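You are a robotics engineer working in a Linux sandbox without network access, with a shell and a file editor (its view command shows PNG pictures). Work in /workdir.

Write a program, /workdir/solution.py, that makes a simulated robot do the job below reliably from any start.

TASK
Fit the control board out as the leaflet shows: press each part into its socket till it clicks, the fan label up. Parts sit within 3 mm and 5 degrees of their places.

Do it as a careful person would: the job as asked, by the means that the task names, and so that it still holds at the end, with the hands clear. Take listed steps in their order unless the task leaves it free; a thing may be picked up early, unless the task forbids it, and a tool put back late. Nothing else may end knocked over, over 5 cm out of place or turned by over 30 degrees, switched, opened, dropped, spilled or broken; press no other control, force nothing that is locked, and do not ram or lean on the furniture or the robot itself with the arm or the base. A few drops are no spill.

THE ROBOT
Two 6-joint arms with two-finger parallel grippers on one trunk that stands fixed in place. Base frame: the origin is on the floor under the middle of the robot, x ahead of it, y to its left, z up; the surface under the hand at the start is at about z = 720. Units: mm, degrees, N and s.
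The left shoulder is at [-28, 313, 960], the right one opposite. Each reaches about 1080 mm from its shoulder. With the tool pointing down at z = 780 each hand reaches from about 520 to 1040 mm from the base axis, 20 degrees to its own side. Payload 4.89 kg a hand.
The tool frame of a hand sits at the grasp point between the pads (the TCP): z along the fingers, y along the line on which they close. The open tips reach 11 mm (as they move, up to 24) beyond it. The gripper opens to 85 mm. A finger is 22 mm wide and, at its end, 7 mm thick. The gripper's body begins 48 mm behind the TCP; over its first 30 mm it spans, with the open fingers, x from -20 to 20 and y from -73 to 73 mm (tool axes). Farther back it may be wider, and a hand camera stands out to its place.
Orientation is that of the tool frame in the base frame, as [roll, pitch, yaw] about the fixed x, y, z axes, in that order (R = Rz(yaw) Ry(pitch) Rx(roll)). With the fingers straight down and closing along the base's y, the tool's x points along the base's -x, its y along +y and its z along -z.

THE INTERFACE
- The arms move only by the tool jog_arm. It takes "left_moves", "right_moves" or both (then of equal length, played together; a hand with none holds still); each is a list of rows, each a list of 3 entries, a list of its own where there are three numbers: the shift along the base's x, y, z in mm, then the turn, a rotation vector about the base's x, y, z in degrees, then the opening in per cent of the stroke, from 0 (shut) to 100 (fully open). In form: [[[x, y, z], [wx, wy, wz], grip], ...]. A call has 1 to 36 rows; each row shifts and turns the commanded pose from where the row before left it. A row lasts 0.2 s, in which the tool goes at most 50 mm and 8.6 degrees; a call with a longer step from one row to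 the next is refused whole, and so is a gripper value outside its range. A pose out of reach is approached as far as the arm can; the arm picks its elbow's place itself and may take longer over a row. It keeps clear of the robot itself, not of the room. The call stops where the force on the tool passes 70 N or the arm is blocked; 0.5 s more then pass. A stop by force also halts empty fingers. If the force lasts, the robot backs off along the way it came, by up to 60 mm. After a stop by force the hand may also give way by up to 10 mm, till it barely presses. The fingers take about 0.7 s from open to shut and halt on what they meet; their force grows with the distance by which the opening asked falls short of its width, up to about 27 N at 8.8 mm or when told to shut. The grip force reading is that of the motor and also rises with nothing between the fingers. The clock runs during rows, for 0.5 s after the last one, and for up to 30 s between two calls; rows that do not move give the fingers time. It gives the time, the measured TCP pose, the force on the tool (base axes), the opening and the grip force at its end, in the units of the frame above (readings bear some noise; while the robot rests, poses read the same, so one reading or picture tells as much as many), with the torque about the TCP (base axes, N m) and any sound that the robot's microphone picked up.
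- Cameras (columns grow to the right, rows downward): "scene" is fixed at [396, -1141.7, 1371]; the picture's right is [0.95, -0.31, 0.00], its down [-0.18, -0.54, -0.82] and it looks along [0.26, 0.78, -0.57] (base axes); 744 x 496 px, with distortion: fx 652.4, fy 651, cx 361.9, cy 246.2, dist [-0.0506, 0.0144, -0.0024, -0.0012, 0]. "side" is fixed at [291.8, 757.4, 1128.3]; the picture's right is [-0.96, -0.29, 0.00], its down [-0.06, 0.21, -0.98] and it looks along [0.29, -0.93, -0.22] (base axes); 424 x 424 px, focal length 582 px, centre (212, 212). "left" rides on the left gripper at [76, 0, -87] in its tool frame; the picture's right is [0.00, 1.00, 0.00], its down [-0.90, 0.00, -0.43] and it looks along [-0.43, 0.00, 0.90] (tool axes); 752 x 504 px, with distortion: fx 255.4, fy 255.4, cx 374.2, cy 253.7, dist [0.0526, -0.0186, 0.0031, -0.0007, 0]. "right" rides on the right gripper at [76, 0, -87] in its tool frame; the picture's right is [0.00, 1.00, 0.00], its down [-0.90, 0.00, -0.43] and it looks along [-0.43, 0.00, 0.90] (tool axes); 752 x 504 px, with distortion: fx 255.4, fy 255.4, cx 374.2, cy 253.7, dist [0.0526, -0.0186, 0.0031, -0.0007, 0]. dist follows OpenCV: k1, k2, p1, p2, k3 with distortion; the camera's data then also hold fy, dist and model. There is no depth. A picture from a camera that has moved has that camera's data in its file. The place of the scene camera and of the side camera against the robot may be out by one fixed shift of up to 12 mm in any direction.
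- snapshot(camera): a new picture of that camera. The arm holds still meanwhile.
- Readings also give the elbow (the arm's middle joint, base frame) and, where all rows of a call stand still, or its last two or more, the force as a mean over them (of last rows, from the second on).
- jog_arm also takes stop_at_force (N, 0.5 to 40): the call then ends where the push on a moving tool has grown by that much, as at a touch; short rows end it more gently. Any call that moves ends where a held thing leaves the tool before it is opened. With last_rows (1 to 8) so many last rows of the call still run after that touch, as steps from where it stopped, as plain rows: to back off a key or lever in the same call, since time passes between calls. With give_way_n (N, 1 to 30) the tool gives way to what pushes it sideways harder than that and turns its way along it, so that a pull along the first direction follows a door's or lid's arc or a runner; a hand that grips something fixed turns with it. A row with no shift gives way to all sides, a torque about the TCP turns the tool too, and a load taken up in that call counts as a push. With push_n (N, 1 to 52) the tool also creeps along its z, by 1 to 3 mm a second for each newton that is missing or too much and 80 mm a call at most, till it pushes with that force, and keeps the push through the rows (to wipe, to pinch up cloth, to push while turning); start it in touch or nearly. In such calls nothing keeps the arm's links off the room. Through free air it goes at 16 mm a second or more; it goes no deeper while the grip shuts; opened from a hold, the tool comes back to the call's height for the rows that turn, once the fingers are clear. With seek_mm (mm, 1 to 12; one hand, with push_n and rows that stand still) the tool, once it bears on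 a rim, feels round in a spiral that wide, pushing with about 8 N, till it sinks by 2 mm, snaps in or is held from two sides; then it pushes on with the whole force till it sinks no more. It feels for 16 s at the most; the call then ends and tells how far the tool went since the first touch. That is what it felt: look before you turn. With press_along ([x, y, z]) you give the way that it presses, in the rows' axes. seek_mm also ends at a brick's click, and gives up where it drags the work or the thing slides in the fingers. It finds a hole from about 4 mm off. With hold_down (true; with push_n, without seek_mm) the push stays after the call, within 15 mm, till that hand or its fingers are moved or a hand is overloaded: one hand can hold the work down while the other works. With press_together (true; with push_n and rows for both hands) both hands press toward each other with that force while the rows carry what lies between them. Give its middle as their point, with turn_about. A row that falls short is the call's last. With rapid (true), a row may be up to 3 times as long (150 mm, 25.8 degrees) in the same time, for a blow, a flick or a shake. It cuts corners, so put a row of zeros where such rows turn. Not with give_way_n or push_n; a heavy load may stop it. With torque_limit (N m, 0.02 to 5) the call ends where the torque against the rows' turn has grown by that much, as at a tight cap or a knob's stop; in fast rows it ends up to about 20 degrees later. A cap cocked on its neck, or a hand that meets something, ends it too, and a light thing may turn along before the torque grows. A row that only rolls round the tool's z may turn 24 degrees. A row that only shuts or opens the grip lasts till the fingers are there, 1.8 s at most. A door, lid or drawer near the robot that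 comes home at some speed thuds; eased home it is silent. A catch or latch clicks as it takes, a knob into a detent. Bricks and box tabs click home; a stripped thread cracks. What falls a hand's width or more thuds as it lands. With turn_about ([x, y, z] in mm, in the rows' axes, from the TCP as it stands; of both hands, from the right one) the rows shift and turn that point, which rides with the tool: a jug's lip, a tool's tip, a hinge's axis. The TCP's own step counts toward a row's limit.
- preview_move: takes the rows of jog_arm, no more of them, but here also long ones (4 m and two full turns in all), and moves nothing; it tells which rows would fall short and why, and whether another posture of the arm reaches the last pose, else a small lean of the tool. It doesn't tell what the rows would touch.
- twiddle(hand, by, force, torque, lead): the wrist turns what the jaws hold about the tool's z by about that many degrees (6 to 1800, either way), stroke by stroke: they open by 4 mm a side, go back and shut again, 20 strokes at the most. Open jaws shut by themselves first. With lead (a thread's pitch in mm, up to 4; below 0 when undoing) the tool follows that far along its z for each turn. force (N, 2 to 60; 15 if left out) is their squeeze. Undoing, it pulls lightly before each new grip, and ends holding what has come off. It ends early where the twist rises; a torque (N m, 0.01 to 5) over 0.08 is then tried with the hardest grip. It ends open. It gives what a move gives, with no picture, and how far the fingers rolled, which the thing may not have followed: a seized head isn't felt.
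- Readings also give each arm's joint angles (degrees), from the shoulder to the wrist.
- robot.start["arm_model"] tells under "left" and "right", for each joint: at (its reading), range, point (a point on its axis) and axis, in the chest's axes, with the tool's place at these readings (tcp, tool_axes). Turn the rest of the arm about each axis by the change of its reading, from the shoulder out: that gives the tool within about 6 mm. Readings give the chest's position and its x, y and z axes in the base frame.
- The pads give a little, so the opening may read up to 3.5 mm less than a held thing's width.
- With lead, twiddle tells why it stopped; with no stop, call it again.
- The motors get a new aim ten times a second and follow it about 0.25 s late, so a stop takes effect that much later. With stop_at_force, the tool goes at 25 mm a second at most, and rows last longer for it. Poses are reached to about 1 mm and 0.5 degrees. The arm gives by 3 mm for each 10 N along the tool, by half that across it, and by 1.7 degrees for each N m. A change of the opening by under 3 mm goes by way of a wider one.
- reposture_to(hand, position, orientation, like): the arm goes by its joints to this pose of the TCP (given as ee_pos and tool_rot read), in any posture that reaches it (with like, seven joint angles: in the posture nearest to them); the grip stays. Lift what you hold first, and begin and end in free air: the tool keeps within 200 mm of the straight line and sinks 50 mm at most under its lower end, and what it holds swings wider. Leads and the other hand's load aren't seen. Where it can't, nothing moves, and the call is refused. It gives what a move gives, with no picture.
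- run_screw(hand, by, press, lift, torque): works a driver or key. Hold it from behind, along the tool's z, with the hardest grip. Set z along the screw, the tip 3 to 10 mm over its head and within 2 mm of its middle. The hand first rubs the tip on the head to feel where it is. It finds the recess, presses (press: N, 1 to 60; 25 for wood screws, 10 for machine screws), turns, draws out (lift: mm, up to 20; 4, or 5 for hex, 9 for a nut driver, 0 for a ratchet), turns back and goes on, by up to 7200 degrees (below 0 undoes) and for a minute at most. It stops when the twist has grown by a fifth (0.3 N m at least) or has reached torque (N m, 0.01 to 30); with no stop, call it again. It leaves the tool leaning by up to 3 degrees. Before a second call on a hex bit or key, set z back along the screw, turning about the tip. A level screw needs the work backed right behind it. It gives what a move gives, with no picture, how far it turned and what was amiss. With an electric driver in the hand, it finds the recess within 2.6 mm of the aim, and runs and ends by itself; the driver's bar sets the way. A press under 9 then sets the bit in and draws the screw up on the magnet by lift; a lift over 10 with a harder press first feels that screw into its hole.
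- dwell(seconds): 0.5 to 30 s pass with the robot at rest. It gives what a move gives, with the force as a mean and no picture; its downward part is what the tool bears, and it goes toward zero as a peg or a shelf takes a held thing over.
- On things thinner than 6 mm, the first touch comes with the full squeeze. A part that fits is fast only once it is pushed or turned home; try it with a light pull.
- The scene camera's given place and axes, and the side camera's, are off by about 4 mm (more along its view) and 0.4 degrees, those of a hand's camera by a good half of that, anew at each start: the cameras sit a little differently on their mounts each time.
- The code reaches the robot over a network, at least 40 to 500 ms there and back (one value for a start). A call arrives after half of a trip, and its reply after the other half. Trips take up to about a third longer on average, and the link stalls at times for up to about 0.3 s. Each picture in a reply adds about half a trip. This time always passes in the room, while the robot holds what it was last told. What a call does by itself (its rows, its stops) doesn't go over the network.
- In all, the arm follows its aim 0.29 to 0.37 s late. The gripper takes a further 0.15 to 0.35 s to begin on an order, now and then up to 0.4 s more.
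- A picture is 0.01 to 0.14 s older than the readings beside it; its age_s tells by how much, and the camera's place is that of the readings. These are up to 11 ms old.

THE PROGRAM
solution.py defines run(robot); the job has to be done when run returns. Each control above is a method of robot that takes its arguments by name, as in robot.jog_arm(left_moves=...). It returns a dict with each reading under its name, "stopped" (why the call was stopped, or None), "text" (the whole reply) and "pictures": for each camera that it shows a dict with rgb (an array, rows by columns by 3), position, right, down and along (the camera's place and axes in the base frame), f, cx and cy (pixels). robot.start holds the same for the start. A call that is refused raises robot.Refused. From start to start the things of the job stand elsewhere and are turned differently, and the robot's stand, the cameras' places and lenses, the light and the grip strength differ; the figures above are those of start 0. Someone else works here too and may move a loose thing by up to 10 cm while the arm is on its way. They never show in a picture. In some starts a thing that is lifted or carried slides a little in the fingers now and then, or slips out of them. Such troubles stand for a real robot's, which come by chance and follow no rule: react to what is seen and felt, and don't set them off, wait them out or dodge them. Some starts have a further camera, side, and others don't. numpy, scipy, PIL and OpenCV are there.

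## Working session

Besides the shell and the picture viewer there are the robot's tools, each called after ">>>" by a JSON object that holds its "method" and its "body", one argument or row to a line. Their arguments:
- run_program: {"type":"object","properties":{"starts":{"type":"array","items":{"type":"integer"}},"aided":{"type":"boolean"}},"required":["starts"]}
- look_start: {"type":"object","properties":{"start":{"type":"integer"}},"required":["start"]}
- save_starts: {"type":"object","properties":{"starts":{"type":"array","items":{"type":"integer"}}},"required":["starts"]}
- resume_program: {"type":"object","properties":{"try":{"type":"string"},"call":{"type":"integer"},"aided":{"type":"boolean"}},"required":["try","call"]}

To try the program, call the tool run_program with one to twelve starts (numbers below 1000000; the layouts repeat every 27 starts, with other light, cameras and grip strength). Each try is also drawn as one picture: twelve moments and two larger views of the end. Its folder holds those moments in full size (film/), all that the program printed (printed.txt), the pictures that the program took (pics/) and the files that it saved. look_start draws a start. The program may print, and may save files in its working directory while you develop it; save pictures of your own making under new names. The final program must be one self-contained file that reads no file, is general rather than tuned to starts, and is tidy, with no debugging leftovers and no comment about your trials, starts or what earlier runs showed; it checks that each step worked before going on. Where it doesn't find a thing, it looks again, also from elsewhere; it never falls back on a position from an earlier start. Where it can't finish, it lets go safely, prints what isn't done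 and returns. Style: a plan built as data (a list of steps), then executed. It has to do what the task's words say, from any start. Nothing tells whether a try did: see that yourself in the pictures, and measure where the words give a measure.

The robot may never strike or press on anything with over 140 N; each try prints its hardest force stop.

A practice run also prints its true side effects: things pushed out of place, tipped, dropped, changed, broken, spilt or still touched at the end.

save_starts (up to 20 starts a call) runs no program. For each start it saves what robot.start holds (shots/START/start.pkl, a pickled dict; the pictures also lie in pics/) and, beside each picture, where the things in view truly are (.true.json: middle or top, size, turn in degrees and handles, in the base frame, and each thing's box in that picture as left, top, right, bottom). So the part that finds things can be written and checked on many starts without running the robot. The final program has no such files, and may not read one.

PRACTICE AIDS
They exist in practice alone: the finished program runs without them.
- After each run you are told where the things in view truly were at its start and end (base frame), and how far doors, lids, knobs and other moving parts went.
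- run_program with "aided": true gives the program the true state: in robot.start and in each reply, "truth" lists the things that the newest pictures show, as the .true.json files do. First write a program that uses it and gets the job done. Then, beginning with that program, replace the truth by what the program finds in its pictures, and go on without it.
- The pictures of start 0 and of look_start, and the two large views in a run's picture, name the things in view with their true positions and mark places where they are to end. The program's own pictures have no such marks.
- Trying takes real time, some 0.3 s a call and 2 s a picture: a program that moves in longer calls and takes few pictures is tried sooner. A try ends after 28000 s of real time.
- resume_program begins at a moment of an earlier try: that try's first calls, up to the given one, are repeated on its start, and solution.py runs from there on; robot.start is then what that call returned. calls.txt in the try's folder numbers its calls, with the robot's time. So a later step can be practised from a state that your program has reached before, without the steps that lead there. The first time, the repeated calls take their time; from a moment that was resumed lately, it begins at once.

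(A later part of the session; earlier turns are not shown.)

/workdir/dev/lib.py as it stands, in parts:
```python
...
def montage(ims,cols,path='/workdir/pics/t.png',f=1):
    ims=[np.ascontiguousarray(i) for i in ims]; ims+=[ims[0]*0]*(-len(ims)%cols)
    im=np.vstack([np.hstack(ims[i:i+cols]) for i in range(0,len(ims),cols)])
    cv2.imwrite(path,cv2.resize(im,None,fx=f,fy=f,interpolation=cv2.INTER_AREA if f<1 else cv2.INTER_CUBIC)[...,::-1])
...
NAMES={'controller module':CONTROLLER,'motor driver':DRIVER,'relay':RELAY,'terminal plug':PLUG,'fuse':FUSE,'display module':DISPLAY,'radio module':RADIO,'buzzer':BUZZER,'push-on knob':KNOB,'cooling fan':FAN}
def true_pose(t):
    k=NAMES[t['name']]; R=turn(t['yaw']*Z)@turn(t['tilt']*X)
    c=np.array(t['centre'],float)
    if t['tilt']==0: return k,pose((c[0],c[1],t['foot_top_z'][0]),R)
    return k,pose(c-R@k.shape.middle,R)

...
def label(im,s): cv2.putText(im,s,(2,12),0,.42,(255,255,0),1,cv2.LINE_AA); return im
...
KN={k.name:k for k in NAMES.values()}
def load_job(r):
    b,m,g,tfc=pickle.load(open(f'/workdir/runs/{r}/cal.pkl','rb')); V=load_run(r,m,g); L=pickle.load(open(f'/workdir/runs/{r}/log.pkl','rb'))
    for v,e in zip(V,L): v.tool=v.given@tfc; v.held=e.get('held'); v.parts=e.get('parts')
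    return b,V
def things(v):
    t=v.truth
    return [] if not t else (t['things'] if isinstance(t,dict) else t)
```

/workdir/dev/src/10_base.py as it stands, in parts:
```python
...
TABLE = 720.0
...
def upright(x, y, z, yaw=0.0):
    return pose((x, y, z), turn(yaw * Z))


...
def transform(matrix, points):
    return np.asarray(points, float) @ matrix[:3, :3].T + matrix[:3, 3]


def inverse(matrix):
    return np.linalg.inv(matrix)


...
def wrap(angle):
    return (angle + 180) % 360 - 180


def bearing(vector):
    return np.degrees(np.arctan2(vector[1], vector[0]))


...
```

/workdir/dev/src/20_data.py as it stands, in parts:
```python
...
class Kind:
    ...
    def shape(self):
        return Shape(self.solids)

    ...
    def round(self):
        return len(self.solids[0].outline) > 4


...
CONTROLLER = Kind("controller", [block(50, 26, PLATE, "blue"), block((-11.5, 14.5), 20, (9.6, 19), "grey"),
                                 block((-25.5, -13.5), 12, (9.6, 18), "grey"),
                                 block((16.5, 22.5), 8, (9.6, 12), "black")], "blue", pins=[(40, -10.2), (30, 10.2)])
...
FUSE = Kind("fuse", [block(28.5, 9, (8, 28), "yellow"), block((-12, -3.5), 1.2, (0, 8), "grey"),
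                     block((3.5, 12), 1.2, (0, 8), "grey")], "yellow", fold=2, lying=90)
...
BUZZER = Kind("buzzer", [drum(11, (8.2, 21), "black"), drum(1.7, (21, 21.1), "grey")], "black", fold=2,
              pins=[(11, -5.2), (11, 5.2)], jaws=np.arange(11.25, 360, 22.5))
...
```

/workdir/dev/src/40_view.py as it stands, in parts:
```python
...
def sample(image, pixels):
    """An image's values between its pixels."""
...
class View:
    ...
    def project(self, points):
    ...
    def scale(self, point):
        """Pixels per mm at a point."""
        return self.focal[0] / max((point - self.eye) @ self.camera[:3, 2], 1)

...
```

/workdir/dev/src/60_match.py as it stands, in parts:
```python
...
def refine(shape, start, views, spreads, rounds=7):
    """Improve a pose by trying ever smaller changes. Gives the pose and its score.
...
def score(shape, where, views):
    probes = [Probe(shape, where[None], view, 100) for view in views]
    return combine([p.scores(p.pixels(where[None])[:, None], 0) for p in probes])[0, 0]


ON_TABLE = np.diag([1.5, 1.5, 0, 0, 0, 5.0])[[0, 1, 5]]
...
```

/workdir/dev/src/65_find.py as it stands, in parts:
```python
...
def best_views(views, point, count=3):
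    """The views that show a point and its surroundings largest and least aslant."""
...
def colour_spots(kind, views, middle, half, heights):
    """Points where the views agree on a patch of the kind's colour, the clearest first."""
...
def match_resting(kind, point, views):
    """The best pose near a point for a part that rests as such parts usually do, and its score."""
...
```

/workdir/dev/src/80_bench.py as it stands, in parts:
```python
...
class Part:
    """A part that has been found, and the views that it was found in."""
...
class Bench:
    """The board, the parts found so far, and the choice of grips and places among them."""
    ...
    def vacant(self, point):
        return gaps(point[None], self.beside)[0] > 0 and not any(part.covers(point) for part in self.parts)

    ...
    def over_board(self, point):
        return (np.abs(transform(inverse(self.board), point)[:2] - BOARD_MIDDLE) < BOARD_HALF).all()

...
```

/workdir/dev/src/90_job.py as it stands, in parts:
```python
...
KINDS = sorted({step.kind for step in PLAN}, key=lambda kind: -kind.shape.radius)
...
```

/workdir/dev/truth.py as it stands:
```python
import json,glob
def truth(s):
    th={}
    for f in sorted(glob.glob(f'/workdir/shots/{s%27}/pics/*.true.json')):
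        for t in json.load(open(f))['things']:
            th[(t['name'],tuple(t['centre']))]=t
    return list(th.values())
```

```bash
cd /workdir; cat dev/src/70_grip.py dev/src/80_bench.py
```

```text
# ------------------------------------------------------------------ ways to hold a part

MAX_TILT = 58.0
HOVER = 55.0


@dataclass(eq=False)
class Grip:
    """The tool's pose in a part's frame, the width between the pads, and how poor the hold is."""
    tool: np.ndarray
    width: float
    cost: float
    flat: bool

    @cached_property
    def tilt(self):
        return tilt_of(self.tool)


def find_grips(kind, across, approach, flat):
    """The holds with the jaws closing across one direction: flat on two faces, or on whatever stands out."""
    points, normals, areas = kind.surface
    touched = np.abs(normals @ across) > (0.9 if flat else 0.1)
    axes = np.c_[np.cross(across, approach), across, approach]
    (x, y, z), off_axis = (points[touched] @ axes).T, points[touched] @ np.cross(across, Z)
    depths = np.arange(z.min() + 4, min(z.max() + 3, z.min() + 32), 1.2)
    for side, depth in product((0, -4, 4, -9, 9), depths):
        middle = kind.shape.middle @ axes[:, 0] + side
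        near = (np.abs(x - middle) < 12) & (z < depth + 1.7)
        under = (np.abs(x - middle) < (11 if flat else 9)) & (z < depth) & (z > depth - 37)
        if not under.any():
            continue
        low, high, give = y[near].min(), y[near].max(), 0.4 if flat else 1.0
        patches = under & (y < low + give), under & (y > high - give)
        area = min(areas[touched][patch].sum() for patch in patches)
        if area > (25 if flat else 8):
            centre = axes @ (middle, (low + high) / 2, depth - tip_reach(high - low))
            if flat:
                off = 0.2 * np.mean([abs(off_axis[patch].mean()) for patch in patches]) + 0.2 * abs(low + high)
            else:
                off = 0.2 * abs(x[patches[0]].mean() - x[patches[1]].mean())
            yield Grip(pose(centre, axes), high - low, 25 / np.sqrt(min(area, 220)) + 0.1 * abs(side) + off, flat)


def flat_grips(kind):
    acrosses = [turn(jaw * Z) @ X for jaw in kind.jaws]
    return [grip for across, pitch in product(acrosses, np.arange(0, 360, 7.5 if kind.lying else 15))
            for grip in find_grips(kind, across, turn(pitch * across) @ -Z, True)]


def pinches(kind, where):
    """Holds from all round, good enough to lift a part out of a tight spot as it lies."""
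    tools = [where[:3, :3].T @ tool_axes(yaw, tilt) for yaw, tilt in product(range(0, 360, 10), range(-45, 46, 15))]
    return [grip for axes in tools for grip in find_grips(kind, axes[:, 1], axes[:, 2], False)]


def cheapest(options, *checks):
    """The cheapest of some (cost, option) pairs to pass all checks, or None.

    A check gives an added cost and what becomes of the option, or None.
    """
    queue = [(cost, k, 0, option) for k, (cost, option) in enumerate(options)]
    heapify(queue)
    while queue:
        cost, k, passed, option = heappop(queue)
        if passed == len(checks):
            return cost, option
        if found := checks[passed](option):
            heappush(queue, (cost + found[0], k, passed + 1, found[1]))
    return None


def crowding(tools, opening, boxes, result):
    """The cost of the hand's being short of room in some poses, with a result; None if it has none."""
    gap = np.inf
    for tool in tools:
        gap = min(gap, clearance(tool, opening, boxes))
        if gap < 0.8:
            return None
    return 0.6 * max(0.0, 3.5 - gap), result


def fits_over_table(where, grip):
    tool = where @ grip.tool
    return -tool[2, 2] > np.cos(np.radians(MAX_TILT)) and height_over_table(tool, grip.width) > 0.8


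def best_grip(where, grips, boxes, onward):
    """Of (cost, grip) pairs, the best for a part in a pose, and the opening before it.

    onward gives the cost and the way of going on with a grip, or None.
    """
    def room(grip):
        tools = [backed(where @ grip.tool, back) for back in (0, 12, 28, HOVER)]
        openings = [(cost, grip.width + play) for cost, play in ((0, 13), (0.7, 7), (2.5, 4.5))]
        return (crowding(tools, grip.width + 4.5, boxes, None)
                and cheapest(openings, lambda opening: crowding(tools, opening, boxes, (grip, opening))))

    def effort(tool):
        return 0.05 * tilt_of(tool) + 0.003 * abs(arm_posture(tool)[1])

    options = [(cost + grip.cost + effort(where @ grip.tool), grip)
               for cost, grip in grips if fits_over_table(where, grip)]
    return cheapest(options, room, lambda taken: (further := onward(taken[0])) and (further[0], taken))


def ways_down(kind, where, grip):
    """How a part taken from a pose can be put on the table: a cost, its axes, and whether it usually rests so."""
    if not grip.flat:
        yield 0, where[:3, :3], False
        return
    side = unit(np.cross(grip.tool[:3, 1], Z))
    for up in (side, -side) if kind.lying else (Z, side, -side):
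        axes = np.eye(3) if up is Z else np.array([np.cross(-Z, up), -Z, up])
        rest = resting(kind, (0, 0), axes)
        if fits_over_table(rest, grip):
            usual = up is Z or bool(kind.lying and abs(up[1]) > 0.9)
            height = transform(rest, kind.shape.middle)[2] - TABLE
            yield 12 * (not usual) + 0.05 * tilt_of(rest @ grip.tool) + 0.15 * height, axes, usual


# ------------------------------------------------------------------ what is known of the bench

SURE, LIKELY = 0.55, 0.48
RELEASE = 7.0
TRAVEL_HEIGHT = 64.0


@dataclass(eq=False)
class Part:
    """A part that has been found, and the views that it was found in."""
    kind: Kind
    pose: np.ndarray
    views: list
    read: bool = False
    seated: bool = False
    hold: np.ndarray = None

    @property
    def middle(self):
        return transform(self.pose, self.kind.shape.middle)

    @property
    def standing(self):
        return angle_between(self.pose[:3, 2], Z) < 8

    @property
    def boxes(self):
        corners = [solid.corners for solid in self.kind.solids]
        corners += [np.array([(-length / 2, y - 1, 0), (length / 2, y + 1, 8)]) for length, y in self.kind.pins]
        return [box(c.min(0), c.max(0), self.pose) for c in corners]

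    def covers(self, point):
        corners = self.kind.corners
        return gaps(point[None], [box(corners.min(0), corners.max(0), self.pose)])[0] < 3


class Bench:
    """The board, the parts found so far, and the choice of grips and places among them."""

    def __init__(self, board):
        self.board, self.parts = board, []
        self.on_board, self.beside = ([(board @ frame, half) for frame, half in boxes]
                                      for boxes in (BOARD_BOXES, NEIGHBOURS))

    def obstacles(self, without=None):
        return self.on_board + self.beside + [b for part in self.parts if part is not without for b in part.boxes]

    def missing(self, kind):
        return sum(step.kind is kind for step in PLAN) - sum(part.kind is kind for part in self.parts)

    def vacant(self, point):
        return gaps(point[None], self.beside)[0] > 0 and not any(part.covers(point) for part in self.parts)

    def discover(self, kind, views, middle, half, anyhow):
        """Add the missing parts of a kind that the views show; with anyhow, in whatever pose they lie."""
        heights = TABLE + (np.array([7, 16, 25, 34, 43]) if anyhow else np.array([6 if kind.lying else 14]))
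        spots = [spot for spot in colour_spots(kind, views, middle, half, heights)
                 if self.vacant(spot) and (anyhow or not self.over_board(spot))]
        found = []
        for spot in spots[:self.missing(kind) + 5]:
            seen_in = best_views(views, spot)
            matches = [] if self.over_board(spot) else [match_resting(kind, spot, seen_in)]
            if anyhow:
                where, value = match_tumbled(kind, spot, seen_in)
                matches += [(where, value - 0.025), *match_settled(kind, where, seen_in)]
            where, value = max(matches, key=lambda match: match[1])
            found.append((value, Part(kind, where, seen_in)))
        for value, part in sorted(found, key=lambda pair: -pair[0]):
            if value > (LIKELY if anyhow else SURE) and self.missing(kind) and self.vacant(part.middle):
                part.pose = read_marks(kind, part.pose, part.views)[0]
                self.parts.append(part)

    def over_board(self, point):
        return (np.abs(transform(inverse(self.board), point)[:2] - BOARD_MIDDLE) < BOARD_HALF).all()

    def route(self, start, goal, opening, held):
        """Poses to go by from one to another, clear of everything, with what is held."""
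        load = transform(held.hold, held.kind.corners) if held else np.zeros((1, 3))
        boxes = self.obstacles(held)

        def lifted(tool):
            lowest = min(height_over_table(tool, opening), transform(tool, load)[:, 2].min() - TABLE)
            return shifted(tool, max(0, TRAVEL_HEIGHT - lowest) * Z)

        def gap(tool):
            return min(clearance(tool, opening, boxes), gaps(transform(tool, load), boxes).min())

        def check(by):
            least = min(gap(tool) for a, b in zip(by, by[1:]) for tool in way(a, b, 20))
            return 100 * max(0, wanted - least), by

        if distance(start, goal) < 12 and np.linalg.norm(turn_vector(goal @ inverse(start))) < 12:
            return [goal]
        first, last = lifted(start), lifted(goal)
        wanted = min(10, gap(first), gap(last))
        detours = [np.array(shift) for shift in ((0, 0, 0), (0, 0, 50), (-70, 0, 20), (-150, 0, 50))]
        routes = [[first, shifted(first, out), shifted(last, back), last] for out, back in product(detours, repeat=2)]
        return cheapest([(sum(map(distance, by, by[1:])), by) for by in routes], check)[1] + [goal]

    def viewpoint(self, point, yaw, tilt):
        """The free pose, nearest to a yaw and a tilt, from which to look at a point."""
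        boxes = self.obstacles()
        options = [(abs(wrap(y - yaw)) + 2 * abs(t - tilt) + back - 110, backed(pose(point, tool_axes(y, t)), back))
                   for y, t, back in product(range(-180, 180, 20), range(-20, 41, 10), (110, 160, 220))]
        found = cheapest(options, lambda tool: clearance(tool, STROKE, boxes) > 12 and (0, tool))
        return found and found[1]

    def low_viewpoints(self, part):
        """Two free poses, well apart, from which the camera sees under a standing part."""
        boxes, foot = self.obstacles(part), part.pose[:3, 3]

        def check(yaw):
            tool = pose(foot + 48 * Z, tool_axes(yaw, 45))
            sight = np.linspace(foot + 3 * Z, transform(tool, CAMERA_PLACE), 30)
            return clearance(tool, STROKE, boxes) > 6 and gaps(sight, boxes).min() > 3 and (0, tool)

        free = [(yaw, found[1]) for yaw in range(-135, 136, 15) if (found := check(yaw))]
        pairs = [(abs(b - a - 60) + 0.1 * abs(a + b), [one, other])
                 for (a, one), (b, other) in product(free, repeat=2) if 30 <= b - a <= 150]
        return cheapest(pairs)[1] if pairs else []

    def seat_for(self, step, grip, boxes):
        """The best of the socket's equal seats for a part so held, as (cost, seat), or None."""
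        def check(seat):
            tool = seat @ grip.tool
            sagged = pose(tool[:3, 3], turn(0.25 * swing(-Z, tool[:3, 2])) @ tool[:3, :3])
            tools = [tool, shifted(sagged, 5 * Z), backed(tool, 25), shifted(tool, 15 * Z)]
            return crowding(tools, grip.width + RELEASE, boxes, seat)

        seats = [self.board @ upright(*step.place, yaw) for yaw in np.arange(0, 360, 360 / step.kind.fold)]
        return cheapest([(0.003 * abs(arm_posture(seat @ grip.tool)[1]), seat) for seat in seats], check)

    def rest_for(self, part, step, grip, boxes):
        """The best free place to put down a part so held, as (cost, pose), or None."""
        def room(option):
            tools = [backed(option[0] @ grip.tool, back) for back in (0, 25, HOVER)]
            return crowding(tools, grip.width + 13, boxes, option)

        def onward(option):
            rest, last = option
            return (0, rest) if not last or self.straight_in(step, rest, boxes) else None

        spots = transform(self.board, list(product(steps(-200, 260, 23), steps(-250, -140, 22), [-8])))
        space, reach = gaps(spots, boxes), np.linalg.norm((spots - SHOULDER)[:, :2], axis=1)
        costs = (0.1 * np.maximum(75 - space, 0) + 0.01 * np.abs(reach - 600)
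                 + 0.002 * np.linalg.norm(spots - part.middle, axis=1))
        free = [k for k in np.argsort(costs) if space[k] > part.kind.shape.radius + 12][:8]
        rests = [(cost + costs[k], resting(part.kind, spots[k], turn(yaw * Z) @ axes), last)
                 for cost, axes, last in ways_down(part.kind, part.pose, grip)
                 for k in free for yaw in range(0, 360, 30)]
        return cheapest([(cost + 0.003 * abs(arm_posture(rest @ grip.tool)[1]), (rest, last))
                         for cost, rest, last in rests], room, onward)

    def straight_in(self, step, where, boxes):
        """The best grip that takes a part from a pose right into its socket, or None."""
        grips = [(0.1 * grip.tilt, grip) for grip in step.kind.grips if grip.tilt < (46 if step.kind.lying else 5)]
        return best_grip(where, grips, boxes, lambda grip: self.seat_for(step, grip, boxes))

    def grip_for(self, part, step, direct=True):
        """How to take a part: the grip, the opening before it, and whether it can go straight in."""
        boxes = self.obstacles(part)
        best = direct and self.straight_in(step, part.pose, boxes)
        if best:
            return *best[1], True
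        for flat in (True, False):
            grips = part.kind.grips if flat else pinches(part.kind, part.pose)
            costed = [(way[0], grip) for grip in grips if fits_over_table(part.pose, grip)
                      for way in ways_down(part.kind, part.pose, grip)]
            best = best_grip(part.pose, costed, boxes, lambda grip: self.rest_for(part, step, grip, boxes) and (0,))
            if best:
                return *best[1], False
        raise Setback(f"no way to take the {part.kind.name} where it lies")
```

```bash
cd /workdir; cat dev/src/90_job.py dev/harness.py dev/lib.py dev/notes.sh; ls runs
```

```text
# ------------------------------------------------------------------ doing the job

TRIES = 20
LIGHT_SQUEEZE = 3.5
PUSH = 20
OVERVIEWS = [pose((600, -430, 1080), tool_axes(0, 12)), pose((520, -620, 1080), tool_axes(10, 15)),
             pose((650, -250, 1080), tool_axes(-10, 15))]
BOARD_VIEWS = [(0, 35, 113, 0), (-40, 0, 98, 80), (40, 0, 98, -80)]
BENCH_VIEWS = [(230, -170), (0, -170), (-230, -170), (-230, 70), (0, 70), (230, 70)]
KINDS = sorted({step.kind for step in PLAN}, key=lambda kind: -kind.shape.radius)


class Job:
    """The right arm at work on the bench."""

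    def __init__(self, robot):
        self.robot, self.arm = robot, Arm(robot, "right")
        self.tool_from_camera, self.mount, self.grey = None, np.zeros(6), np.full(3, 160)
        self.bench, self.held = None, None

    # -------------------------------------------------------------- moving and looking

    def look(self):
        picture = self.robot.snapshot(camera="right")["pictures"]["right"]
        if self.tool_from_camera is None:
            self.tool_from_camera = inverse(camera_pose(picture)) @ self.arm.tool
        return View(picture, camera_pose(picture) @ self.tool_from_camera, self.arm.width, self.mount, self.grey)

    def travel(self, goal):
        opening = self.arm.width if self.held else max(self.arm.width, self.arm.opening)
        by = self.bench.route(self.arm.tool, goal, min(opening, STROKE), self.held)
        arrived = self.arm.move(*by, pace=32 if self.held else 45, rest=2)
        self.check_held()
        if not arrived or distance(self.arm.tool, goal) > 8:
            raise Setback("the hand did not get where it should: " + str(self.arm.reading["stopped"]))

    def look_from(self, tool):
        self.arm.opening = STROKE
        self.travel(tool)
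        return self.look()

    def look_round(self, point):
        tools = [self.bench.viewpoint(point, yaw, tilt) for yaw, tilt in ((-90, 10), (0, -10), (90, 10))]
        return [self.look_from(tool) for tool in tools if tool is not None]

    def look_over_bench(self):
        views = []
        for x, y in BENCH_VIEWS:
            tools = [self.bench.board @ pose((x, y - tilt, 168), tool_axes(90, tilt)) for tilt in range(0, 41, 5)]
            tools += [shifted(tool, 90 * X) for tool in tools]
            views += [self.look_from(tool) for tool in list(filter(reachable, tools))[:1]]
        return views

    # -------------------------------------------------------------- finding things

    def park_left_arm(self):
        left = Arm(self.robot, "left")
        goal = pose((450, 250, 1080), left.tool[:3, :3])
        left.follow([shifted(left.tool, share * (goal - left.tool)[:3, 3]) for share in np.linspace(0, 1, 15)[1:]])

    def survey(self):
        """Find the board, set the camera right by it, and find the parts."""
        for tool in OVERVIEWS:
            self.arm.move(tool, rest=4)
            view = self.look()
            if (board := spot_board(view)) is None:
                continue
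            self.bench, self.grey = Bench(board), table_grey(view, board)
            views = [self.look_from(board @ pose((x, y, z), tool_axes(90 + yaw))) for x, y, z, yaw in BOARD_VIEWS]
            views += self.look_over_bench()
            board, self.mount, shares = fit_board(views, align_outlines(views[0], board), self.mount)
            note("board", board[:2, 3], bearing(board[:, 0]), self.mount, np.array(shares))
            if sum(share > 0.3 for share in shares) >= 3:
                self.bench = Bench(board)
                for kind in KINDS:
                    self.bench.discover(kind, views, board[:3, 3], (420, 470), False)
                return
        raise Failed("the board was not found")

    def search(self, kind, near=None):
        """Look for missing parts of a kind: first round a point, then all over the bench."""
        missing = self.bench.missing(kind)
        for point in [None] if near is None else [near, None]:
            views = self.look_over_bench() if point is None else self.look_round(point)
            middle, half = (self.bench.board[:3, 3], (420, 470)) if point is None else (point, (150, 150))
            for anyhow in (False, True):
                self.bench.discover(kind, views, middle, half, anyhow)
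                if self.bench.missing(kind) < missing:
                    part = self.bench.parts[-1]
                    note("found", kind.name, anyhow, part.middle, "z", part.pose[:3, 2], "x", part.pose[:3, 0], score(kind.shape, part.pose, part.views))
                    return
        raise Setback(f"no loose {kind.name} was found")

    def lose(self, part, near, why):
        """Give up what was known of a part, and look for it."""
        note("lost:", why)
        self.bench.parts.remove(part)
        self.held = None
        self.search(part.kind, near)
        raise Setback(why)

    def confirm(self, part):
        """From just over a part, see that it is still there, and exactly how it lies."""
        view, shape = self.look(), part.kind.shape
        where, value = refine(shape, part.pose, [view], ON_TABLE)
        note("confirm", round(value, 2), round(distance(where, part.pose), 1))
        if value < LIKELY or distance(where, part.pose) > 5:
            self.lose(part, part.middle, f"the {part.kind.name} is not where it was")
        part.views = [view] + part.views[:3]
        if not part.standing:
            leaning, value = refine(shape, where, part.views, ANY_WAY)
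            note("lean", round(value, 3), round(score(shape, where, part.views), 3), angle_between(leaning[:3, 1], where[:3, 1]))
            if value > score(shape, where, part.views) + 0.03:
                where = leaning
        part.pose = where

    def read(self, part):
        """Find out which way round a standing part is. Tells whether that is clear."""
        if not part.standing or part.read:
            return True
        if part.kind.round and part.kind.pins:
            views = [self.look_from(tool) for tool in self.bench.low_viewpoints(part)]
            if views:
                part.pose, part.read = pin_yaw(part.kind, part.pose, views), True
            return part.read
        part.pose, lead = read_marks(part.kind, part.pose, part.views)
        if lead < 0.25:
            note("marks", lead)
            part.views = self.look_round(part.middle) + part.views
            part.pose, lead = read_marks(part.kind, part.pose, part.views)
        note("marks", lead)
        part.read = lead > 0.1
        return part.read

    # -------------------------------------------------------------- handling a part

    def take(self, part, step):
        """Pick a part up. Gives the grip, and whether the part can go straight into its socket."""
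        grip, self.arm.opening, _ = self.bench.grip_for(part, step)
        self.travel(backed(part.pose @ grip.tool, HOVER))
        self.confirm(part)
        grip, opening, direct = self.bench.grip_for(part, step, self.read(part))
        goal, self.arm.opening = part.pose @ grip.tool, opening
        note("take", part.kind.name, part.middle, "w", grip.width, opening, "tilt", tilt_of(goal), direct, grip.flat)
        self.travel(backed(goal, HOVER))
        if not (self.arm.move(backed(goal, 4), stop_at_force=6) and self.arm.move(goal, stop_at_force=6)):
            self.withdraw()
            self.lose(part, part.middle, f"something is in the way at the {part.kind.name}")
        self.arm.set_opening(0)
        off = (inverse(self.arm.tool) @ goal)[:3, 3] * (1, 0, 1)
        note("closed", self.arm.width, off)
        if not (-4.5 < self.arm.width - grip.width < 2 if grip.flat else self.arm.width > 5):
            self.arm.set_opening(opening)
            self.withdraw()
            self.lose(part, part.middle, f"the fingers did not close well on the {part.kind.name}")
        part.hold, self.held, self.held_width = pose(off) @ inverse(grip.tool), part, self.arm.width
        self.arm.set_opening(self.held_width - LIGHT_SQUEEZE)
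        self.arm.move(shifted(self.arm.tool, 12 * Z), pace=6, rest=0)
        self.check_held()
        return grip, direct

    def check_held(self):
        if self.held and (self.arm.width < self.held_width - 2.2 or "left the tool" in self.arm.reading["text"]):
            under = np.r_[self.arm.tool[:2, 3], BOARD_TOP]
            self.lose(self.held, under, f"the {self.held.kind.name} slipped out of the fingers")

    def withdraw(self):
        self.arm.move(backed(self.arm.tool, HOVER), pace=15, rest=2)

    def release(self, play):
        self.held.pose, self.held = self.arm.tool @ self.held.hold, None
        self.arm.set_opening(self.held_width + 2 + play)
        self.withdraw()

    def put_down(self, step, grip):
        """Put the held part on a free place, to take it anew."""
        part = self.held
        found = self.bench.rest_for(part, step, grip, self.bench.obstacles(part))
        rest = found[1] if found else part.pose
        goal = rest @ grip.tool
        note("put down", rest[:3, 3], tilt_of(goal))
        self.travel(shifted(goal, 15 * Z))
        self.arm.move(goal, stop_at_force=3, pace=3)
        self.check_held()
        self.release(13)
        part.pose, part.views, part.read = rest, [], False
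        if not part.standing and not (part.kind.lying and grip.flat):
            self.lose(part, part.middle, f"the {part.kind.name} could not be stood up")

    def check_hold(self):
        """See whether the held part has slid between the pads, and how it sits now."""
        part, view = self.held, self.look()
        x, y, z = view.tool[:3, :3].T
        spreads = np.array([[*2 * x, 0, 0, 0], [*2 * z, 0, 0, 0], [0, 0, 0, *6 * y]])
        before = view.tool @ part.hold
        where, value = refine(part.kind.shape, before, [view], spreads)
        change = inverse(view.tool) @ where
        note("hold", round(score(part.kind.shape, before, [view]), 3), round(value, 3), transform(change, part.kind.shape.middle) - transform(part.hold, part.kind.shape.middle), turn_vector(change @ inverse(part.hold)))
        if value > score(part.kind.shape, before, [view]) + 0.22:
            part.hold = inverse(view.tool) @ where

    def insert(self, step, grip):
        """Bring the held part over its socket and press it in. Tells whether it clicked."""
        part = self.held
        seat = self.bench.seat_for(step, grip, self.bench.obstacles(part))[1]
        above = shifted(seat, (step.entry + 2.5 - step.place[2]) * Z)
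        self.travel(shifted(above, 12 * Z) @ inverse(part.hold))
        for _ in range(2):
            self.check_hold()
            goal = above @ inverse(part.hold)
            self.arm.move(shifted(goal, 6 * Z), stop_at_force=4, rest=0)
            if self.arm.move(goal, stop_at_force=4, pace=3, rest=0):
                self.arm.settle(goal)
            self.check_held()
            self.arm.set_opening(0)
            self.arm.follow([], rest=3, push_n=PUSH, seek_mm=3, press_along=[0, 0, -1])
            note("pressed", (inverse(seat) @ self.arm.tool @ part.hold)[:3, 3], "snap" in self.arm.reading["text"])
            if "snap" in self.arm.reading["text"]:
                self.release(RELEASE)
                part.pose, part.seated = seat, True
                return True
            self.check_held()
            self.arm.opening = self.held_width - LIGHT_SQUEEZE
            self.arm.move(shifted(goal, 12 * Z), pace=5, rest=2)
            self.check_held()
        return False

    def fit(self, step):
        """One try at a step. Tells whether it is done."""
        def loose():
            return [part for part in self.bench.parts if part.kind is step.kind and not part.seated]

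        if not loose():
            self.search(step.kind)
        part = max(loose(), key=lambda part: gaps(part.middle[None], self.bench.obstacles(part))[0])
        grip, direct = self.take(part, step)
        if direct and self.insert(step, grip):
            return True
        self.put_down(step, grip)
        return False

    def do(self, step):
        why = "it did not click"
        for _ in range(TRIES):
            try:
                if self.fit(step):
                    return
            except Setback as setback:
                why = str(setback)
                note("setback", why)
                if self.held:
                    raise Failed(why)
        raise Failed(why)


def run(robot):
    job = Job(robot)
    job.park_left_arm()
    job.survey()
    for step in PLAN:
        note("==", step.socket)
        try:
            job.do(step)
        except Failed as failure:
            print(f"Not done: the {step.kind.name} is not on {step.socket}: {failure}.")
            if job.held:
                return
    job.travel(OVERVIEWS[0])




# ---- development harness
import pickle as _pickle, time as _time
LOG = []; CALLS = []; SPY = None
np.set_printoptions(suppress=True, linewidth=220, precision=2)
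def note(*a):
    CALLS.append('    # ' + ' '.join(f'{x:.2f}' if isinstance(x, (float, np.floating)) else str(x) for x in a))
class _Spy:
    def __init__(s, robot): s._r = robot; s.start = robot.start; s.Refused = robot.Refused; s.n = 0; s.last = robot.start
    def __getattr__(s, name):
        def call(**k):
            r = getattr(s._r, name)(**k); s.n += 1
            if name == 'snapshot':
                held = JOB.held if JOB else None
                LOG.append(dict(n=s.n, pic={a: b for a, b in r['pictures'][k['camera']].items() if a != 'rgb'}, cam=k['camera'], truth=r.get('truth'),
                                held=held and (held.kind.name, held.hold.copy()),
                                parts=JOB and JOB.bench and [(p.kind.name, p.pose.copy(), p.seated) for p in JOB.bench.parts],
                                read={a: b for a, b in s.last.items() if a not in ('pictures', 'truth', 'arm_model')}))
                CALLS.append(f"{s.n} picture {len(LOG) - 1}")
            elif name != 'preview_move':
                s.last = r
                extra = [l[:200] for l in r['text'].split('\n') if not l.startswith(('left_', 'right_', 'time_s', 'chest', 'right joints', 'left joints', 'stops so far', 'truth', 'stopped'))]
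                opts = {a: b for a, b in k.items() if not a.endswith('moves')}
                CALLS.append(f"{s.n} t={r['time_s']} {r['right_ee_pos']} {r['right_tool_rot']} F{r['right_contact_force']} w{r['right_grip_width']} {opts or ''} {r['stopped'] or ''} {' | '.join(extra)}")
            return r
        return call
JOB = None
_init = Job.__init__
def _spy_init(self, robot):
    global JOB
    _init(self, robot); JOB = self
Job.__init__ = _spy_init
_run = run
def run(robot):
    global SPY
    SPY = _Spy(robot); t0 = _time.time()
    try:
        _run(SPY)
    finally:
        _pickle.dump(LOG, open('log.pkl', 'wb'))
        if JOB and JOB.bench:
            _pickle.dump((JOB.bench.board, JOB.mount, JOB.grey, JOB.tool_from_camera), open('cal.pkl', 'wb'))
        open('trace.txt', 'w').write('\n'.join(CALLS) + '\n')
        print('real', round(_time.time() - t0), 'cpu', round(_time.process_time()), '|', '; '.join(c[6:] for c in CALLS if c.startswith(('    # setback', '    # lost')))[:600])
import glob,pickle,sys,time,json
exec(''.join(open(f).read() for f in sorted(glob.glob('/workdir/dev/src/*.py'))))
np.set_printoptions(suppress=True,linewidth=220,precision=2)
from truth import truth
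def note(*a): pass
def load_run(path,mount=np.zeros(6),grey=(160,160,160)):
    path='/workdir/runs/'+path
    L=pickle.load(open(path+'/log.pkl','rb')); V=[]
    files=sorted((f for f in glob.glob(path+'/pics/*.png') if not f.split('/')[-1].startswith('000_')),key=lambda f:int(f.split('/')[-1].split('_')[0]))
    for k,e in enumerate(L):
        if 'rgb' not in e['pic']:
            e['pic']['rgb']=cv2.imread(files[k])[...,::-1].copy()
        class Rb: start=e['read']
        a=Arm(Rb,'right'); v=View(e['pic'],a.tool,a.width,mount,grey); v.truth=e['truth']; v.n=e.get('n'); v.tag=e.get('tag'); V.append(v)
    return V
def montage(ims,cols,path='/workdir/pics/t.png',f=1):
    ims=[np.ascontiguousarray(i) for i in ims]; ims+=[ims[0]*0]*(-len(ims)%cols)
    im=np.vstack([np.hstack(ims[i:i+cols]) for i in range(0,len(ims),cols)])
    cv2.imwrite(path,cv2.resize(im,None,fx=f,fy=f,interpolation=cv2.INTER_AREA if f<1 else cv2.INTER_CUBIC)[...,::-1])
SURV=sorted(p.split('/')[-1] for p in glob.glob('/workdir/runs/011_*'))
NAMES={'controller module':CONTROLLER,'motor driver':DRIVER,'relay':RELAY,'terminal plug':PLUG,'fuse':FUSE,'display module':DISPLAY,'radio module':RADIO,'buzzer':BUZZER,'push-on knob':KNOB,'cooling fan':FAN}
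def true_pose(t):
    k=NAMES[t['name']]; R=turn(t['yaw']*Z)@turn(t['tilt']*X)
    c=np.array(t['centre'],float)
    if t['tilt']==0: return k,pose((c[0],c[1],t['foot_top_z'][0]),R)
    return k,pose(c-R@k.shape.middle,R)

def overlay(v,k,T,size=200,half=None,col=(255,0,255)):
    sh=k.shape; c=v.project(transform(T,sh.middle)); h=(half or sh.radius*1.5)*v.scale(T[:3,3]); f=size/2/h
    im=cv2.warpAffine(v.rgb,np.array([[f,0,size/2-c[0]*f],[0,f,size/2-c[1]*f]]),(size,size),flags=cv2.INTER_CUBIC); im=(255*(im/255.)**.7).astype(np.uint8)
    w=sh.weights(transform(inverse(T),v.eye)[None])[1][0]
    for p in (v.project(transform(T,sh.edges[w>0]))-c)*f+size/2: cv2.circle(im,(int(p[0]*4),int(p[1]*4)),4,col,-1,cv2.LINE_AA,2)
    return np.ascontiguousarray(im[::-1,::-1])
def label(im,s): cv2.putText(im,s,(2,12),0,.42,(255,255,0),1,cv2.LINE_AA); return im
def load_survey(r):
    b,m=pickle.load(open('/workdir/dev/cal.pkl','rb'))[r]; V=load_run(r,m); g=table_grey(V[0],b)
    for v in V: v.grey=g
    return b,V
KN={k.name:k for k in NAMES.values()}
def load_job(r):
    b,m,g,tfc=pickle.load(open(f'/workdir/runs/{r}/cal.pkl','rb')); V=load_run(r,m,g); L=pickle.load(open(f'/workdir/runs/{r}/log.pkl','rb'))
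    for v,e in zip(V,L): v.tool=v.given@tfc; v.held=e.get('held'); v.parts=e.get('parts')
    return b,V
def things(v):
    t=v.truth
    return [] if not t else (t['things'] if isinstance(t,dict) else t)
#!/bin/sh
# notes.sh run from to : the notes of a step
awk -v a="== $2" -v b="== $3" 'index($0,a){f=1} f&&index($0,b)&&!index($0,a){exit} f' /workdir/runs/$1/trace.txt | grep -E "^    #|stopped|leant|reach" | sed 's/; the commanded pose.*//; s/stopped in row [0-9]* (right hand): //' | grep -v "setback\|it sank and bears" | cut -c1-${W:-170}
002_start1
004_start0
005_start0
006_start0
007_start0
008_start0
009_start0
010_start0
011_start27
011_start28
011_start30
011_start33
011_start35
011_start39
011_start41
011_start43
012_start0
013_start0
014_start0
015_start0
016_start0
017_start1
017_start12
017_start14
017_start3
```

View /workdir/start0/pics/000_scene.png

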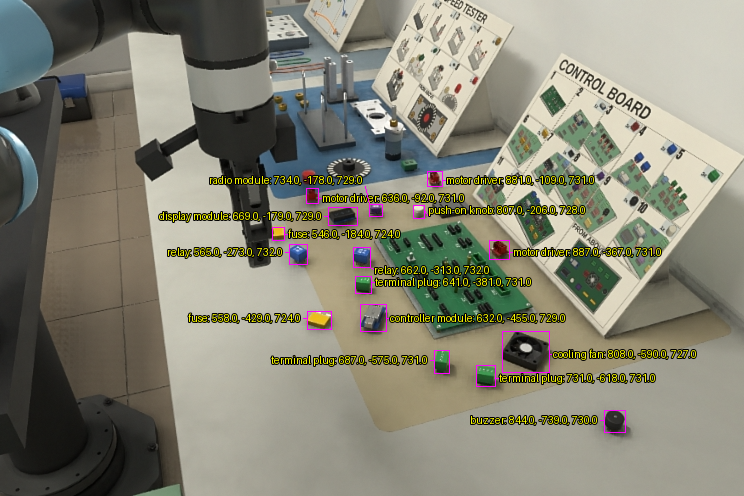

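```bash
cd /workdir; ls runs/017_start12 | head -20; grep -c . runs/017_*/trace.txt; grep -il "leant" runs/017_*/trace.txt; grep -h "leant" runs/017_*/trace.txt | cut -c1-400 | head; cat dev/truth.py; cat runs/017_start14/printed.txt | head -20
```

```text
cal.pkl
calls.txt
film
film.png
log.pkl
pics
printed.txt
solution.py
trace.txt
runs/017_start1/trace.txt:680
runs/017_start12/trace.txt:989
runs/017_start14/trace.txt:493
runs/017_start3/trace.txt:1086
import json,glob
def truth(s):
    th={}
    for f in sorted(glob.glob(f'/workdir/shots/{s%27}/pics/*.true.json')):
        for t in json.load(open(f))['things']:
            th[(t['name'],tuple(t['centre']))]=t
    return list(th.values())
real 461 cpu 45 | lost: the fuse slipped out of the fingers; setback the fuse slipped out of the fingers
```

```bash
cd /workdir/dev; cat > f1.py <<'E'
from lib import *
for r in ['017_start3','017_start12','017_start1','017_start14']:
    b,V=load_job(r)
    th={}
    for v in V[:11]:
        for t in things(v):
            if t['name'] in NAMES: th[(t['name'],tuple(t['centre']))]=t
    print(r,len(th),b[:2,3],bearing(b[:,0]))
    P=V[10].parts
    for t in th.values():
        k,T=true_pose(t); c=transform(T,k.shape.middle)
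        m=[p for p in P if p[0]==k.name and np.linalg.norm(p[1][:2,3]-T[:2,3])<20]
        vs=best_views(V[1:10],c)
        s=score(k.shape,T,vs); s2=refine(k.shape,T,vs,ON_TABLE)[1]; s3=refine(k.shape,T@upright(0,0,0,180),vs,ON_TABLE)[1] if not k.lying else 0
        dy=wrap(bearing(m[0][1][:,0])-bearing(T[:,0])) if m else None
        if not m or s2<.62 or k is CONTROLLER:
            print('  ',k.name,transform(inverse(b),c)[:2],len(vs),'true %.2f ref %.2f flip %.2f'%(s,s2,s3),dy)
E
python3 f1.py
```

```text
017_start3 16 [ 733.12 -345.19] -89.94021922600805
   controller [   2.81 -236.18] 3 true 0.67 ref 0.72 flip 0.57 -179.73561644332847
   fuse [-140.08   97.02] 3 true 0.38 ref 0.45 flip 0.00 None
017_start12 16 [ 733.09 -396.19] -89.91738701169224
   controller [   5.86 -139.09] 3 true 0.67 ref 0.68 flip 0.51 0.17222587797758138
   motor driver [-128.42 -156.91] 3 true 0.59 ref 0.61 flip 0.61 -0.6575616797211694
   fuse [-260.94  178.28] 3 true 0.42 ref 0.46 flip 0.00 None
   buzzer [  -5.59 -278.08] 3 true 0.65 ref 0.66 flip 0.66 None
017_start1 16 [ 732.44 -345.71] -89.97535438607092
   controller [ -13.65 -225.25] 3 true 0.56 ref 0.67 flip 0.55 None
   motor driver [-256.62  228.67] 3 true 0.33 ref 0.34 flip 0.34 None
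   fuse [-76.67 109.59] 3 true 0.41 ref 0.58 flip 0.00 None
017_start14 16 [ 883.43 -395.05] -90.00984070435004
   controller [-243.2     2.73] 3 true 0.65 ref 0.68 flip 0.56 -0.18463524573567724
   motor driver [ -79.03 -125.44] 3 true 0.53 ref 0.58 flip 0.58 -1.6306463657972188
   motor driver [-331.03 -127.49] 2 true 0.53 ref 0.58 flip 0.58 -3.964250181278146
```

```bash
cd /workdir/dev; cat > f2.py <<'E'
from lib import *
for r,kk in [('017_start3',CONTROLLER),('017_start12',BUZZER),('017_start1',CONTROLLER),('017_start3',FUSE),('017_start12',FUSE),('017_start1',FUSE)]:
    b,V=load_job(r)
    th={}
    for v in V[:11]:
        for t in things(v):
            if t['name'] in NAMES: th[(t['name'],tuple(t['centre']))]=t
    print(r,kk.name,[(t['centre'],t['yaw'],t['tilt']) for t in th.values() if NAMES[t['name']] is kk])
    B=Bench(b); P=V[10].parts
    for n,T,_ in P:
        if KINDS.index(KN[n])<KINDS.index(kk): B.parts.append(Part(KN[n],T,[]))
    spots=[s for s in colour_spots(kk,V[1:10],b[:3,3],(420,470),[TABLE+(6 if kk.lying else 14)]) if B.vacant(s) and not B.over_board(s)]
    print(len(spots))
    for s in spots[:12]:
        T,val=match_resting(kk,s,best_views(V[1:10],s)); print('   ',s,transform(inverse(b),s)[:2],T[:2,3],round(bearing(T[:,0])),round(val,2))
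E
python3 f2.py
```

```text
017_start3 controller [([497.0, -348.0, 729.0], 78.0, 0)]
11
    [ 715.62 -155.19  734.  ] [-190.02  -17.3 ] [ 714.57 -149.44] -47 0.27
    [ 495.62 -130.19  734.  ] [-215.25 -237.28] [ 496.2  -120.52] -88 0.31
    [ 503.12 -330.19  734.  ] [ -15.24 -229.98] [ 497.2  -344.55] -102 0.56
    [703.12 104.81 734.  ] [-450.03  -29.53] [690.72  93.18] 137 0.23
    [855.62  49.81 734.  ] [-394.87  122.91] [869.11  62.36] 132 0.23
    [575.62  19.81 734.  ] [-365.16 -157.12] [588.75   8.04] -88 0.16
    [638.12   4.81 734.  ] [-350.1   -94.63] [653.25   8.92] -91 0.27
    [628.12  29.81 734.  ] [-375.11 -104.61] [641.73  31.63] -9 0.27
    [ 503.12 -365.19  734.  ] [  19.76 -230.02] [ 496.25 -349.04] 79 0.6
    [738.12  22.31 734.  ] [-367.49    5.38] [722.61  34.99] 54 0.3
    [773.12  -5.19 734.  ] [-339.96   40.35] [778.58   7.63] -93 0.21
017_start12 buzzer [([455.0, -391.0, 730.0], 44.0, 0)]
45
    [1153.09 -441.19  734.  ] [ 45.61 419.93] [1139.47 -437.81] -7 0.26
    [1140.59 -361.19  734.  ] [-34.41 407.55] [1146.37 -362.21] 5 0.24
    [1123.09 -583.69  734.  ] [188.06 389.73] [1129.35 -574.32] 1 0.38
    [1130.59 -661.19  734.  ] [265.57 397.12] [1131.71 -673.52] 1 0.36
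    [1135.59 -116.19  734.  ] [-279.42  402.9 ] [1141.2  -115.88] -2 0.39
    [1123.09 -686.19  734.  ] [290.56 389.58] [1130.7  -677.85] -6 0.36
    [1153.09 -186.19  734.  ] [-209.39  420.3 ] [1158.51 -181.46] 7 0.34
    [1010.59  -16.19  734.  ] [-379.6   278.05] [997.57 -17.23] 2 0.22
    [1040.59 -793.69  734.  ] [397.94 306.93] [1050.69 -785.97] 1 0.2
    [1123.09 -306.19  734.  ] [-89.44 390.13] [1120.69 -305.92] -9 0.28
    [1153.09 -806.19  734.  ] [410.61 419.41] [1151.9  -817.21] -7 0.31
    [ 460.59 -396.19  734.  ] [  -0.39 -272.5 ] [ 455.41 -391.26] -3 0.66
017_start1 controller [([507.0, -332.0, 729.0], 140.0, 0)]
11
    [ 607.44 -103.21  734.  ] [-242.55 -124.9 ] [609.73 -97.64] 59 0.25
    [ 687.44 -145.71  734.  ] [-200.02  -44.91] [ 690.87 -140.07] -85 0.27
    [ 489.94 -320.71  734.  ] [ -25.1  -242.49] [ 504.4  -330.65] 140 0.54
    [ 524.94 -335.71  734.  ] [ -10.09 -207.5 ] [ 511.42 -337.01] 141 0.45
    [704.94 -53.21 734.  ] [-292.51  -27.37] [717.11 -41.85] -63 0.43
    [694.94 104.29 734.  ] [-450.02  -37.31] [686.17 107.29] 91 0.22
    [852.44  49.29 734.  ] [-394.95  120.17] [862.43  64.05] -91 0.2
    [574.94  16.79 734.  ] [-362.57 -157.34] [589.27   6.7 ] 80 0.17
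    [572.44  34.29 734.  ] [-380.07 -159.84] [588.27  26.74] -139 0.17
    [649.94  -0.71 734.  ] [-345.04  -82.35] [658.51   7.2 ] -88 0.23
    [592.44  56.79 734.  ] [-402.56 -139.83] [602.    41.98] -108 0.19
017_start3 fuse [([830.0, -205.0, 727.0], -1.0, 98), ([840.0, -430.0, 724.0], 134.0, 90)]
4
    [ 843.12 -427.69  726.  ] [ 82.61 109.91] [ 829.52 -439.48] 134 0.68
    [ 830.62 -200.19  726.  ] [-144.9    97.65] [ 831.26 -217.34] -177 0.63
    [1135.62 -210.19  726.  ] [-134.58  402.64] [1151.42 -205.72] -87 0.28
    [1118.12 -242.69  726.  ] [-102.1   385.11] [1099.55 -235.98] 73 0.22
017_start12 fuse [([639.0, -478.0, 726.0], -146.0, 93), ([911.0, -135.0, 724.0], 104.0, 90)]
3
    [ 635.59 -476.19  726.  ] [ 79.86 -97.62] [ 646.13 -491.65] -147 0.65
    [ 915.59 -136.19  726.  ] [-259.74  182.87] [ 895.21 -138.37] 105 0.46
    [1138.09 -278.69  726.  ] [-116.92  405.17] [1115.09 -273.96] 76 0.25
017_start1 fuse [([842.0, -269.0, 724.0], -91.0, 90), ([504.0, -155.0, 724.0], -40.0, 90)]
4
    [ 844.94 -268.21  726.  ] [-77.45 112.53] [ 826.28 -268.85] 90 0.68
    [ 502.44 -158.21  726.  ] [-187.6  -229.92] [ 512.67 -143.92] -41 0.66
    [1152.44 -213.21  726.  ] [-132.32  420.06] [1158.9  -219.09] -109 0.29
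    [1124.94 -245.71  726.  ] [-99.83 392.54] [1140.56 -253.59] -117 0.24
```

```bash
cd /workdir/dev; grep -h snap ../runs/017_start14/trace.txt | head -3 | cut -c1-600; cat > f3.py <<'E'
from lib import *
ims=[]
for r in ['017_start12','014_start0','015_start0','016_start0','017_start3','017_start1']:
    try: b,V=load_job(r)
    except Exception as e: print(r,e); continue
    seen={}
    for v in V:
        for t in things(v):
            if t['name'] in NAMES and t['tilt']>20 and t['name']!='fuse' and not v.held:
                c=np.array(t['centre'],float)
                if sample(v.free,v.project(c[None]))[0]>.9:
                    seen.setdefault((t['name'],tuple(t['centre']),t['tilt']),[]).append((v.scale(c),v,c))
    for key,l in seen.items():
        print(r,key,len(l))
    for key,l in list(seen.items())[:2]+list(seen.items())[-1:]:
        l.sort(key=lambda x:-x[0])
        for s,v,c in l[:1]+l[2:3]:
            p=v.project(c); h=32*s; f=110/h
            im=cv2.warpAffine(v.rgb,np.array([[f,0,110-p[0]*f],[0,f,110-p[1]*f]]),(220,220),flags=cv2.INTER_CUBIC)
            ims.append(label(im,f'{key[0][:8]} {key[2]} {s:.1f}'))
    del V
montage(ims,6)
E
python3 f3.py
```

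```text
35 t=83.2 [886.9, -311.0, 769.3] [-179.8, 0.1, -90.2] F[-0.2, 0.3, 3.3] w19.9 {'push_n': 20, 'seek_mm': 3, 'press_along': [0, 0, -1]} stopped in row 3 (right hand): it sank and bears again, or is held from two sides; the commanded pose is now the measured one the right tool went since the first touch: [0.0, 0.1, -5.1] | heard: snap
51 t=112.1 [889.6, -385.5, 769.4] [180.0, 0.0, 179.7] F[0.2, 0.0, -0.5] w20.0 {'push_n': 20, 'seek_mm': 3, 'press_along': [0, 0, -1]} stopped in row 3 (right hand): it sank and bears again, or is held from two sides; the commanded pose is now the measured one the right tool went since the first touch: [0.3, -0.2, -0.7] | heard: snap
67 t=142.5 [889.5, -425.3, 768.9] [-179.6, -0.3, -179.9] F[-0.3, 0.5, 4.3] w19.9 {'push_n': 20, 'seek_mm': 3, 'press_along': [0, 0, -1]} stopped in row 3 (right hand): it sank and bears again, or is held from two sides; the commanded pose is now the measured one the right tool went since the first touch: [0.0, 0.2, -0.8] | heard: snap
017_start12 ('motor driver', (599.0, -373.0, 730.0), 109) 4
017_start12 ('motor driver', (571.0, -265.0, 730.0), 109) 21
017_start12 ('motor driver', (569.0, -264.0, 730.0), 109) 14
017_start12 ('motor driver', (572.0, -263.0, 730.0), 109) 7
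017_start12 ('motor driver', (573.0, -267.0, 730.0), 109) 15
017_start12 ('motor driver', (572.0, -267.0, 730.0), 109) 7
017_start12 ('motor driver', (570.0, -266.0, 730.0), 109) 42
017_start12 ('display module', (573.0, -223.0, 729.0), 180) 4
017_start12 ('display module', (570.0, -358.0, 729.0), 180) 16
014_start0 ('controller module', (861.0, -203.0, 738.0), 180) 6
014_start0 ('controller module', (619.0, -637.0, 729.0), 180) 5
014_start0 ('controller module', (621.0, -632.0, 729.0), 180) 1
014_start0 ('controller module', (619.0, -633.0, 745.0), 90) 1
014_start0 ('controller module', (518.0, -684.0, 729.0), 180) 3
014_start0 ('controller module', (627.0, -705.0, 729.0), 180) 4
014_start0 ('controller module', (622.0, -634.0, 729.0), 180) 7
015_start0 [Errno 2] No such file or directory: '/workdir/runs/015_start0/cal.pkl'
016_start0 [Errno 2] No such file or directory: '/workdir/runs/016_start0/cal.pkl'
017_start3 ('controller module', (582.0, -180.0, 729.0), 180) 4
017_start3 ('controller module', (562.0, -215.0, 729.0), 180) 4
017_start3 ('controller module', (608.0, -215.0, 729.0), 180) 4
017_start3 ('controller module', (571.0, -215.0, 729.0), 180) 8
017_start3 ('controller module', (570.0, -214.0, 729.0), 180) 4
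017_start3 ('controller module', (605.0, -214.0, 729.0), 180) 4
017_start3 ('controller module', (604.0, -215.0, 729.0), 180) 21
017_start3 ('controller module', (605.0, -217.0, 729.0), 180) 4
017_start3 ('controller module', (602.0, -214.0, 729.0), 180) 4
```

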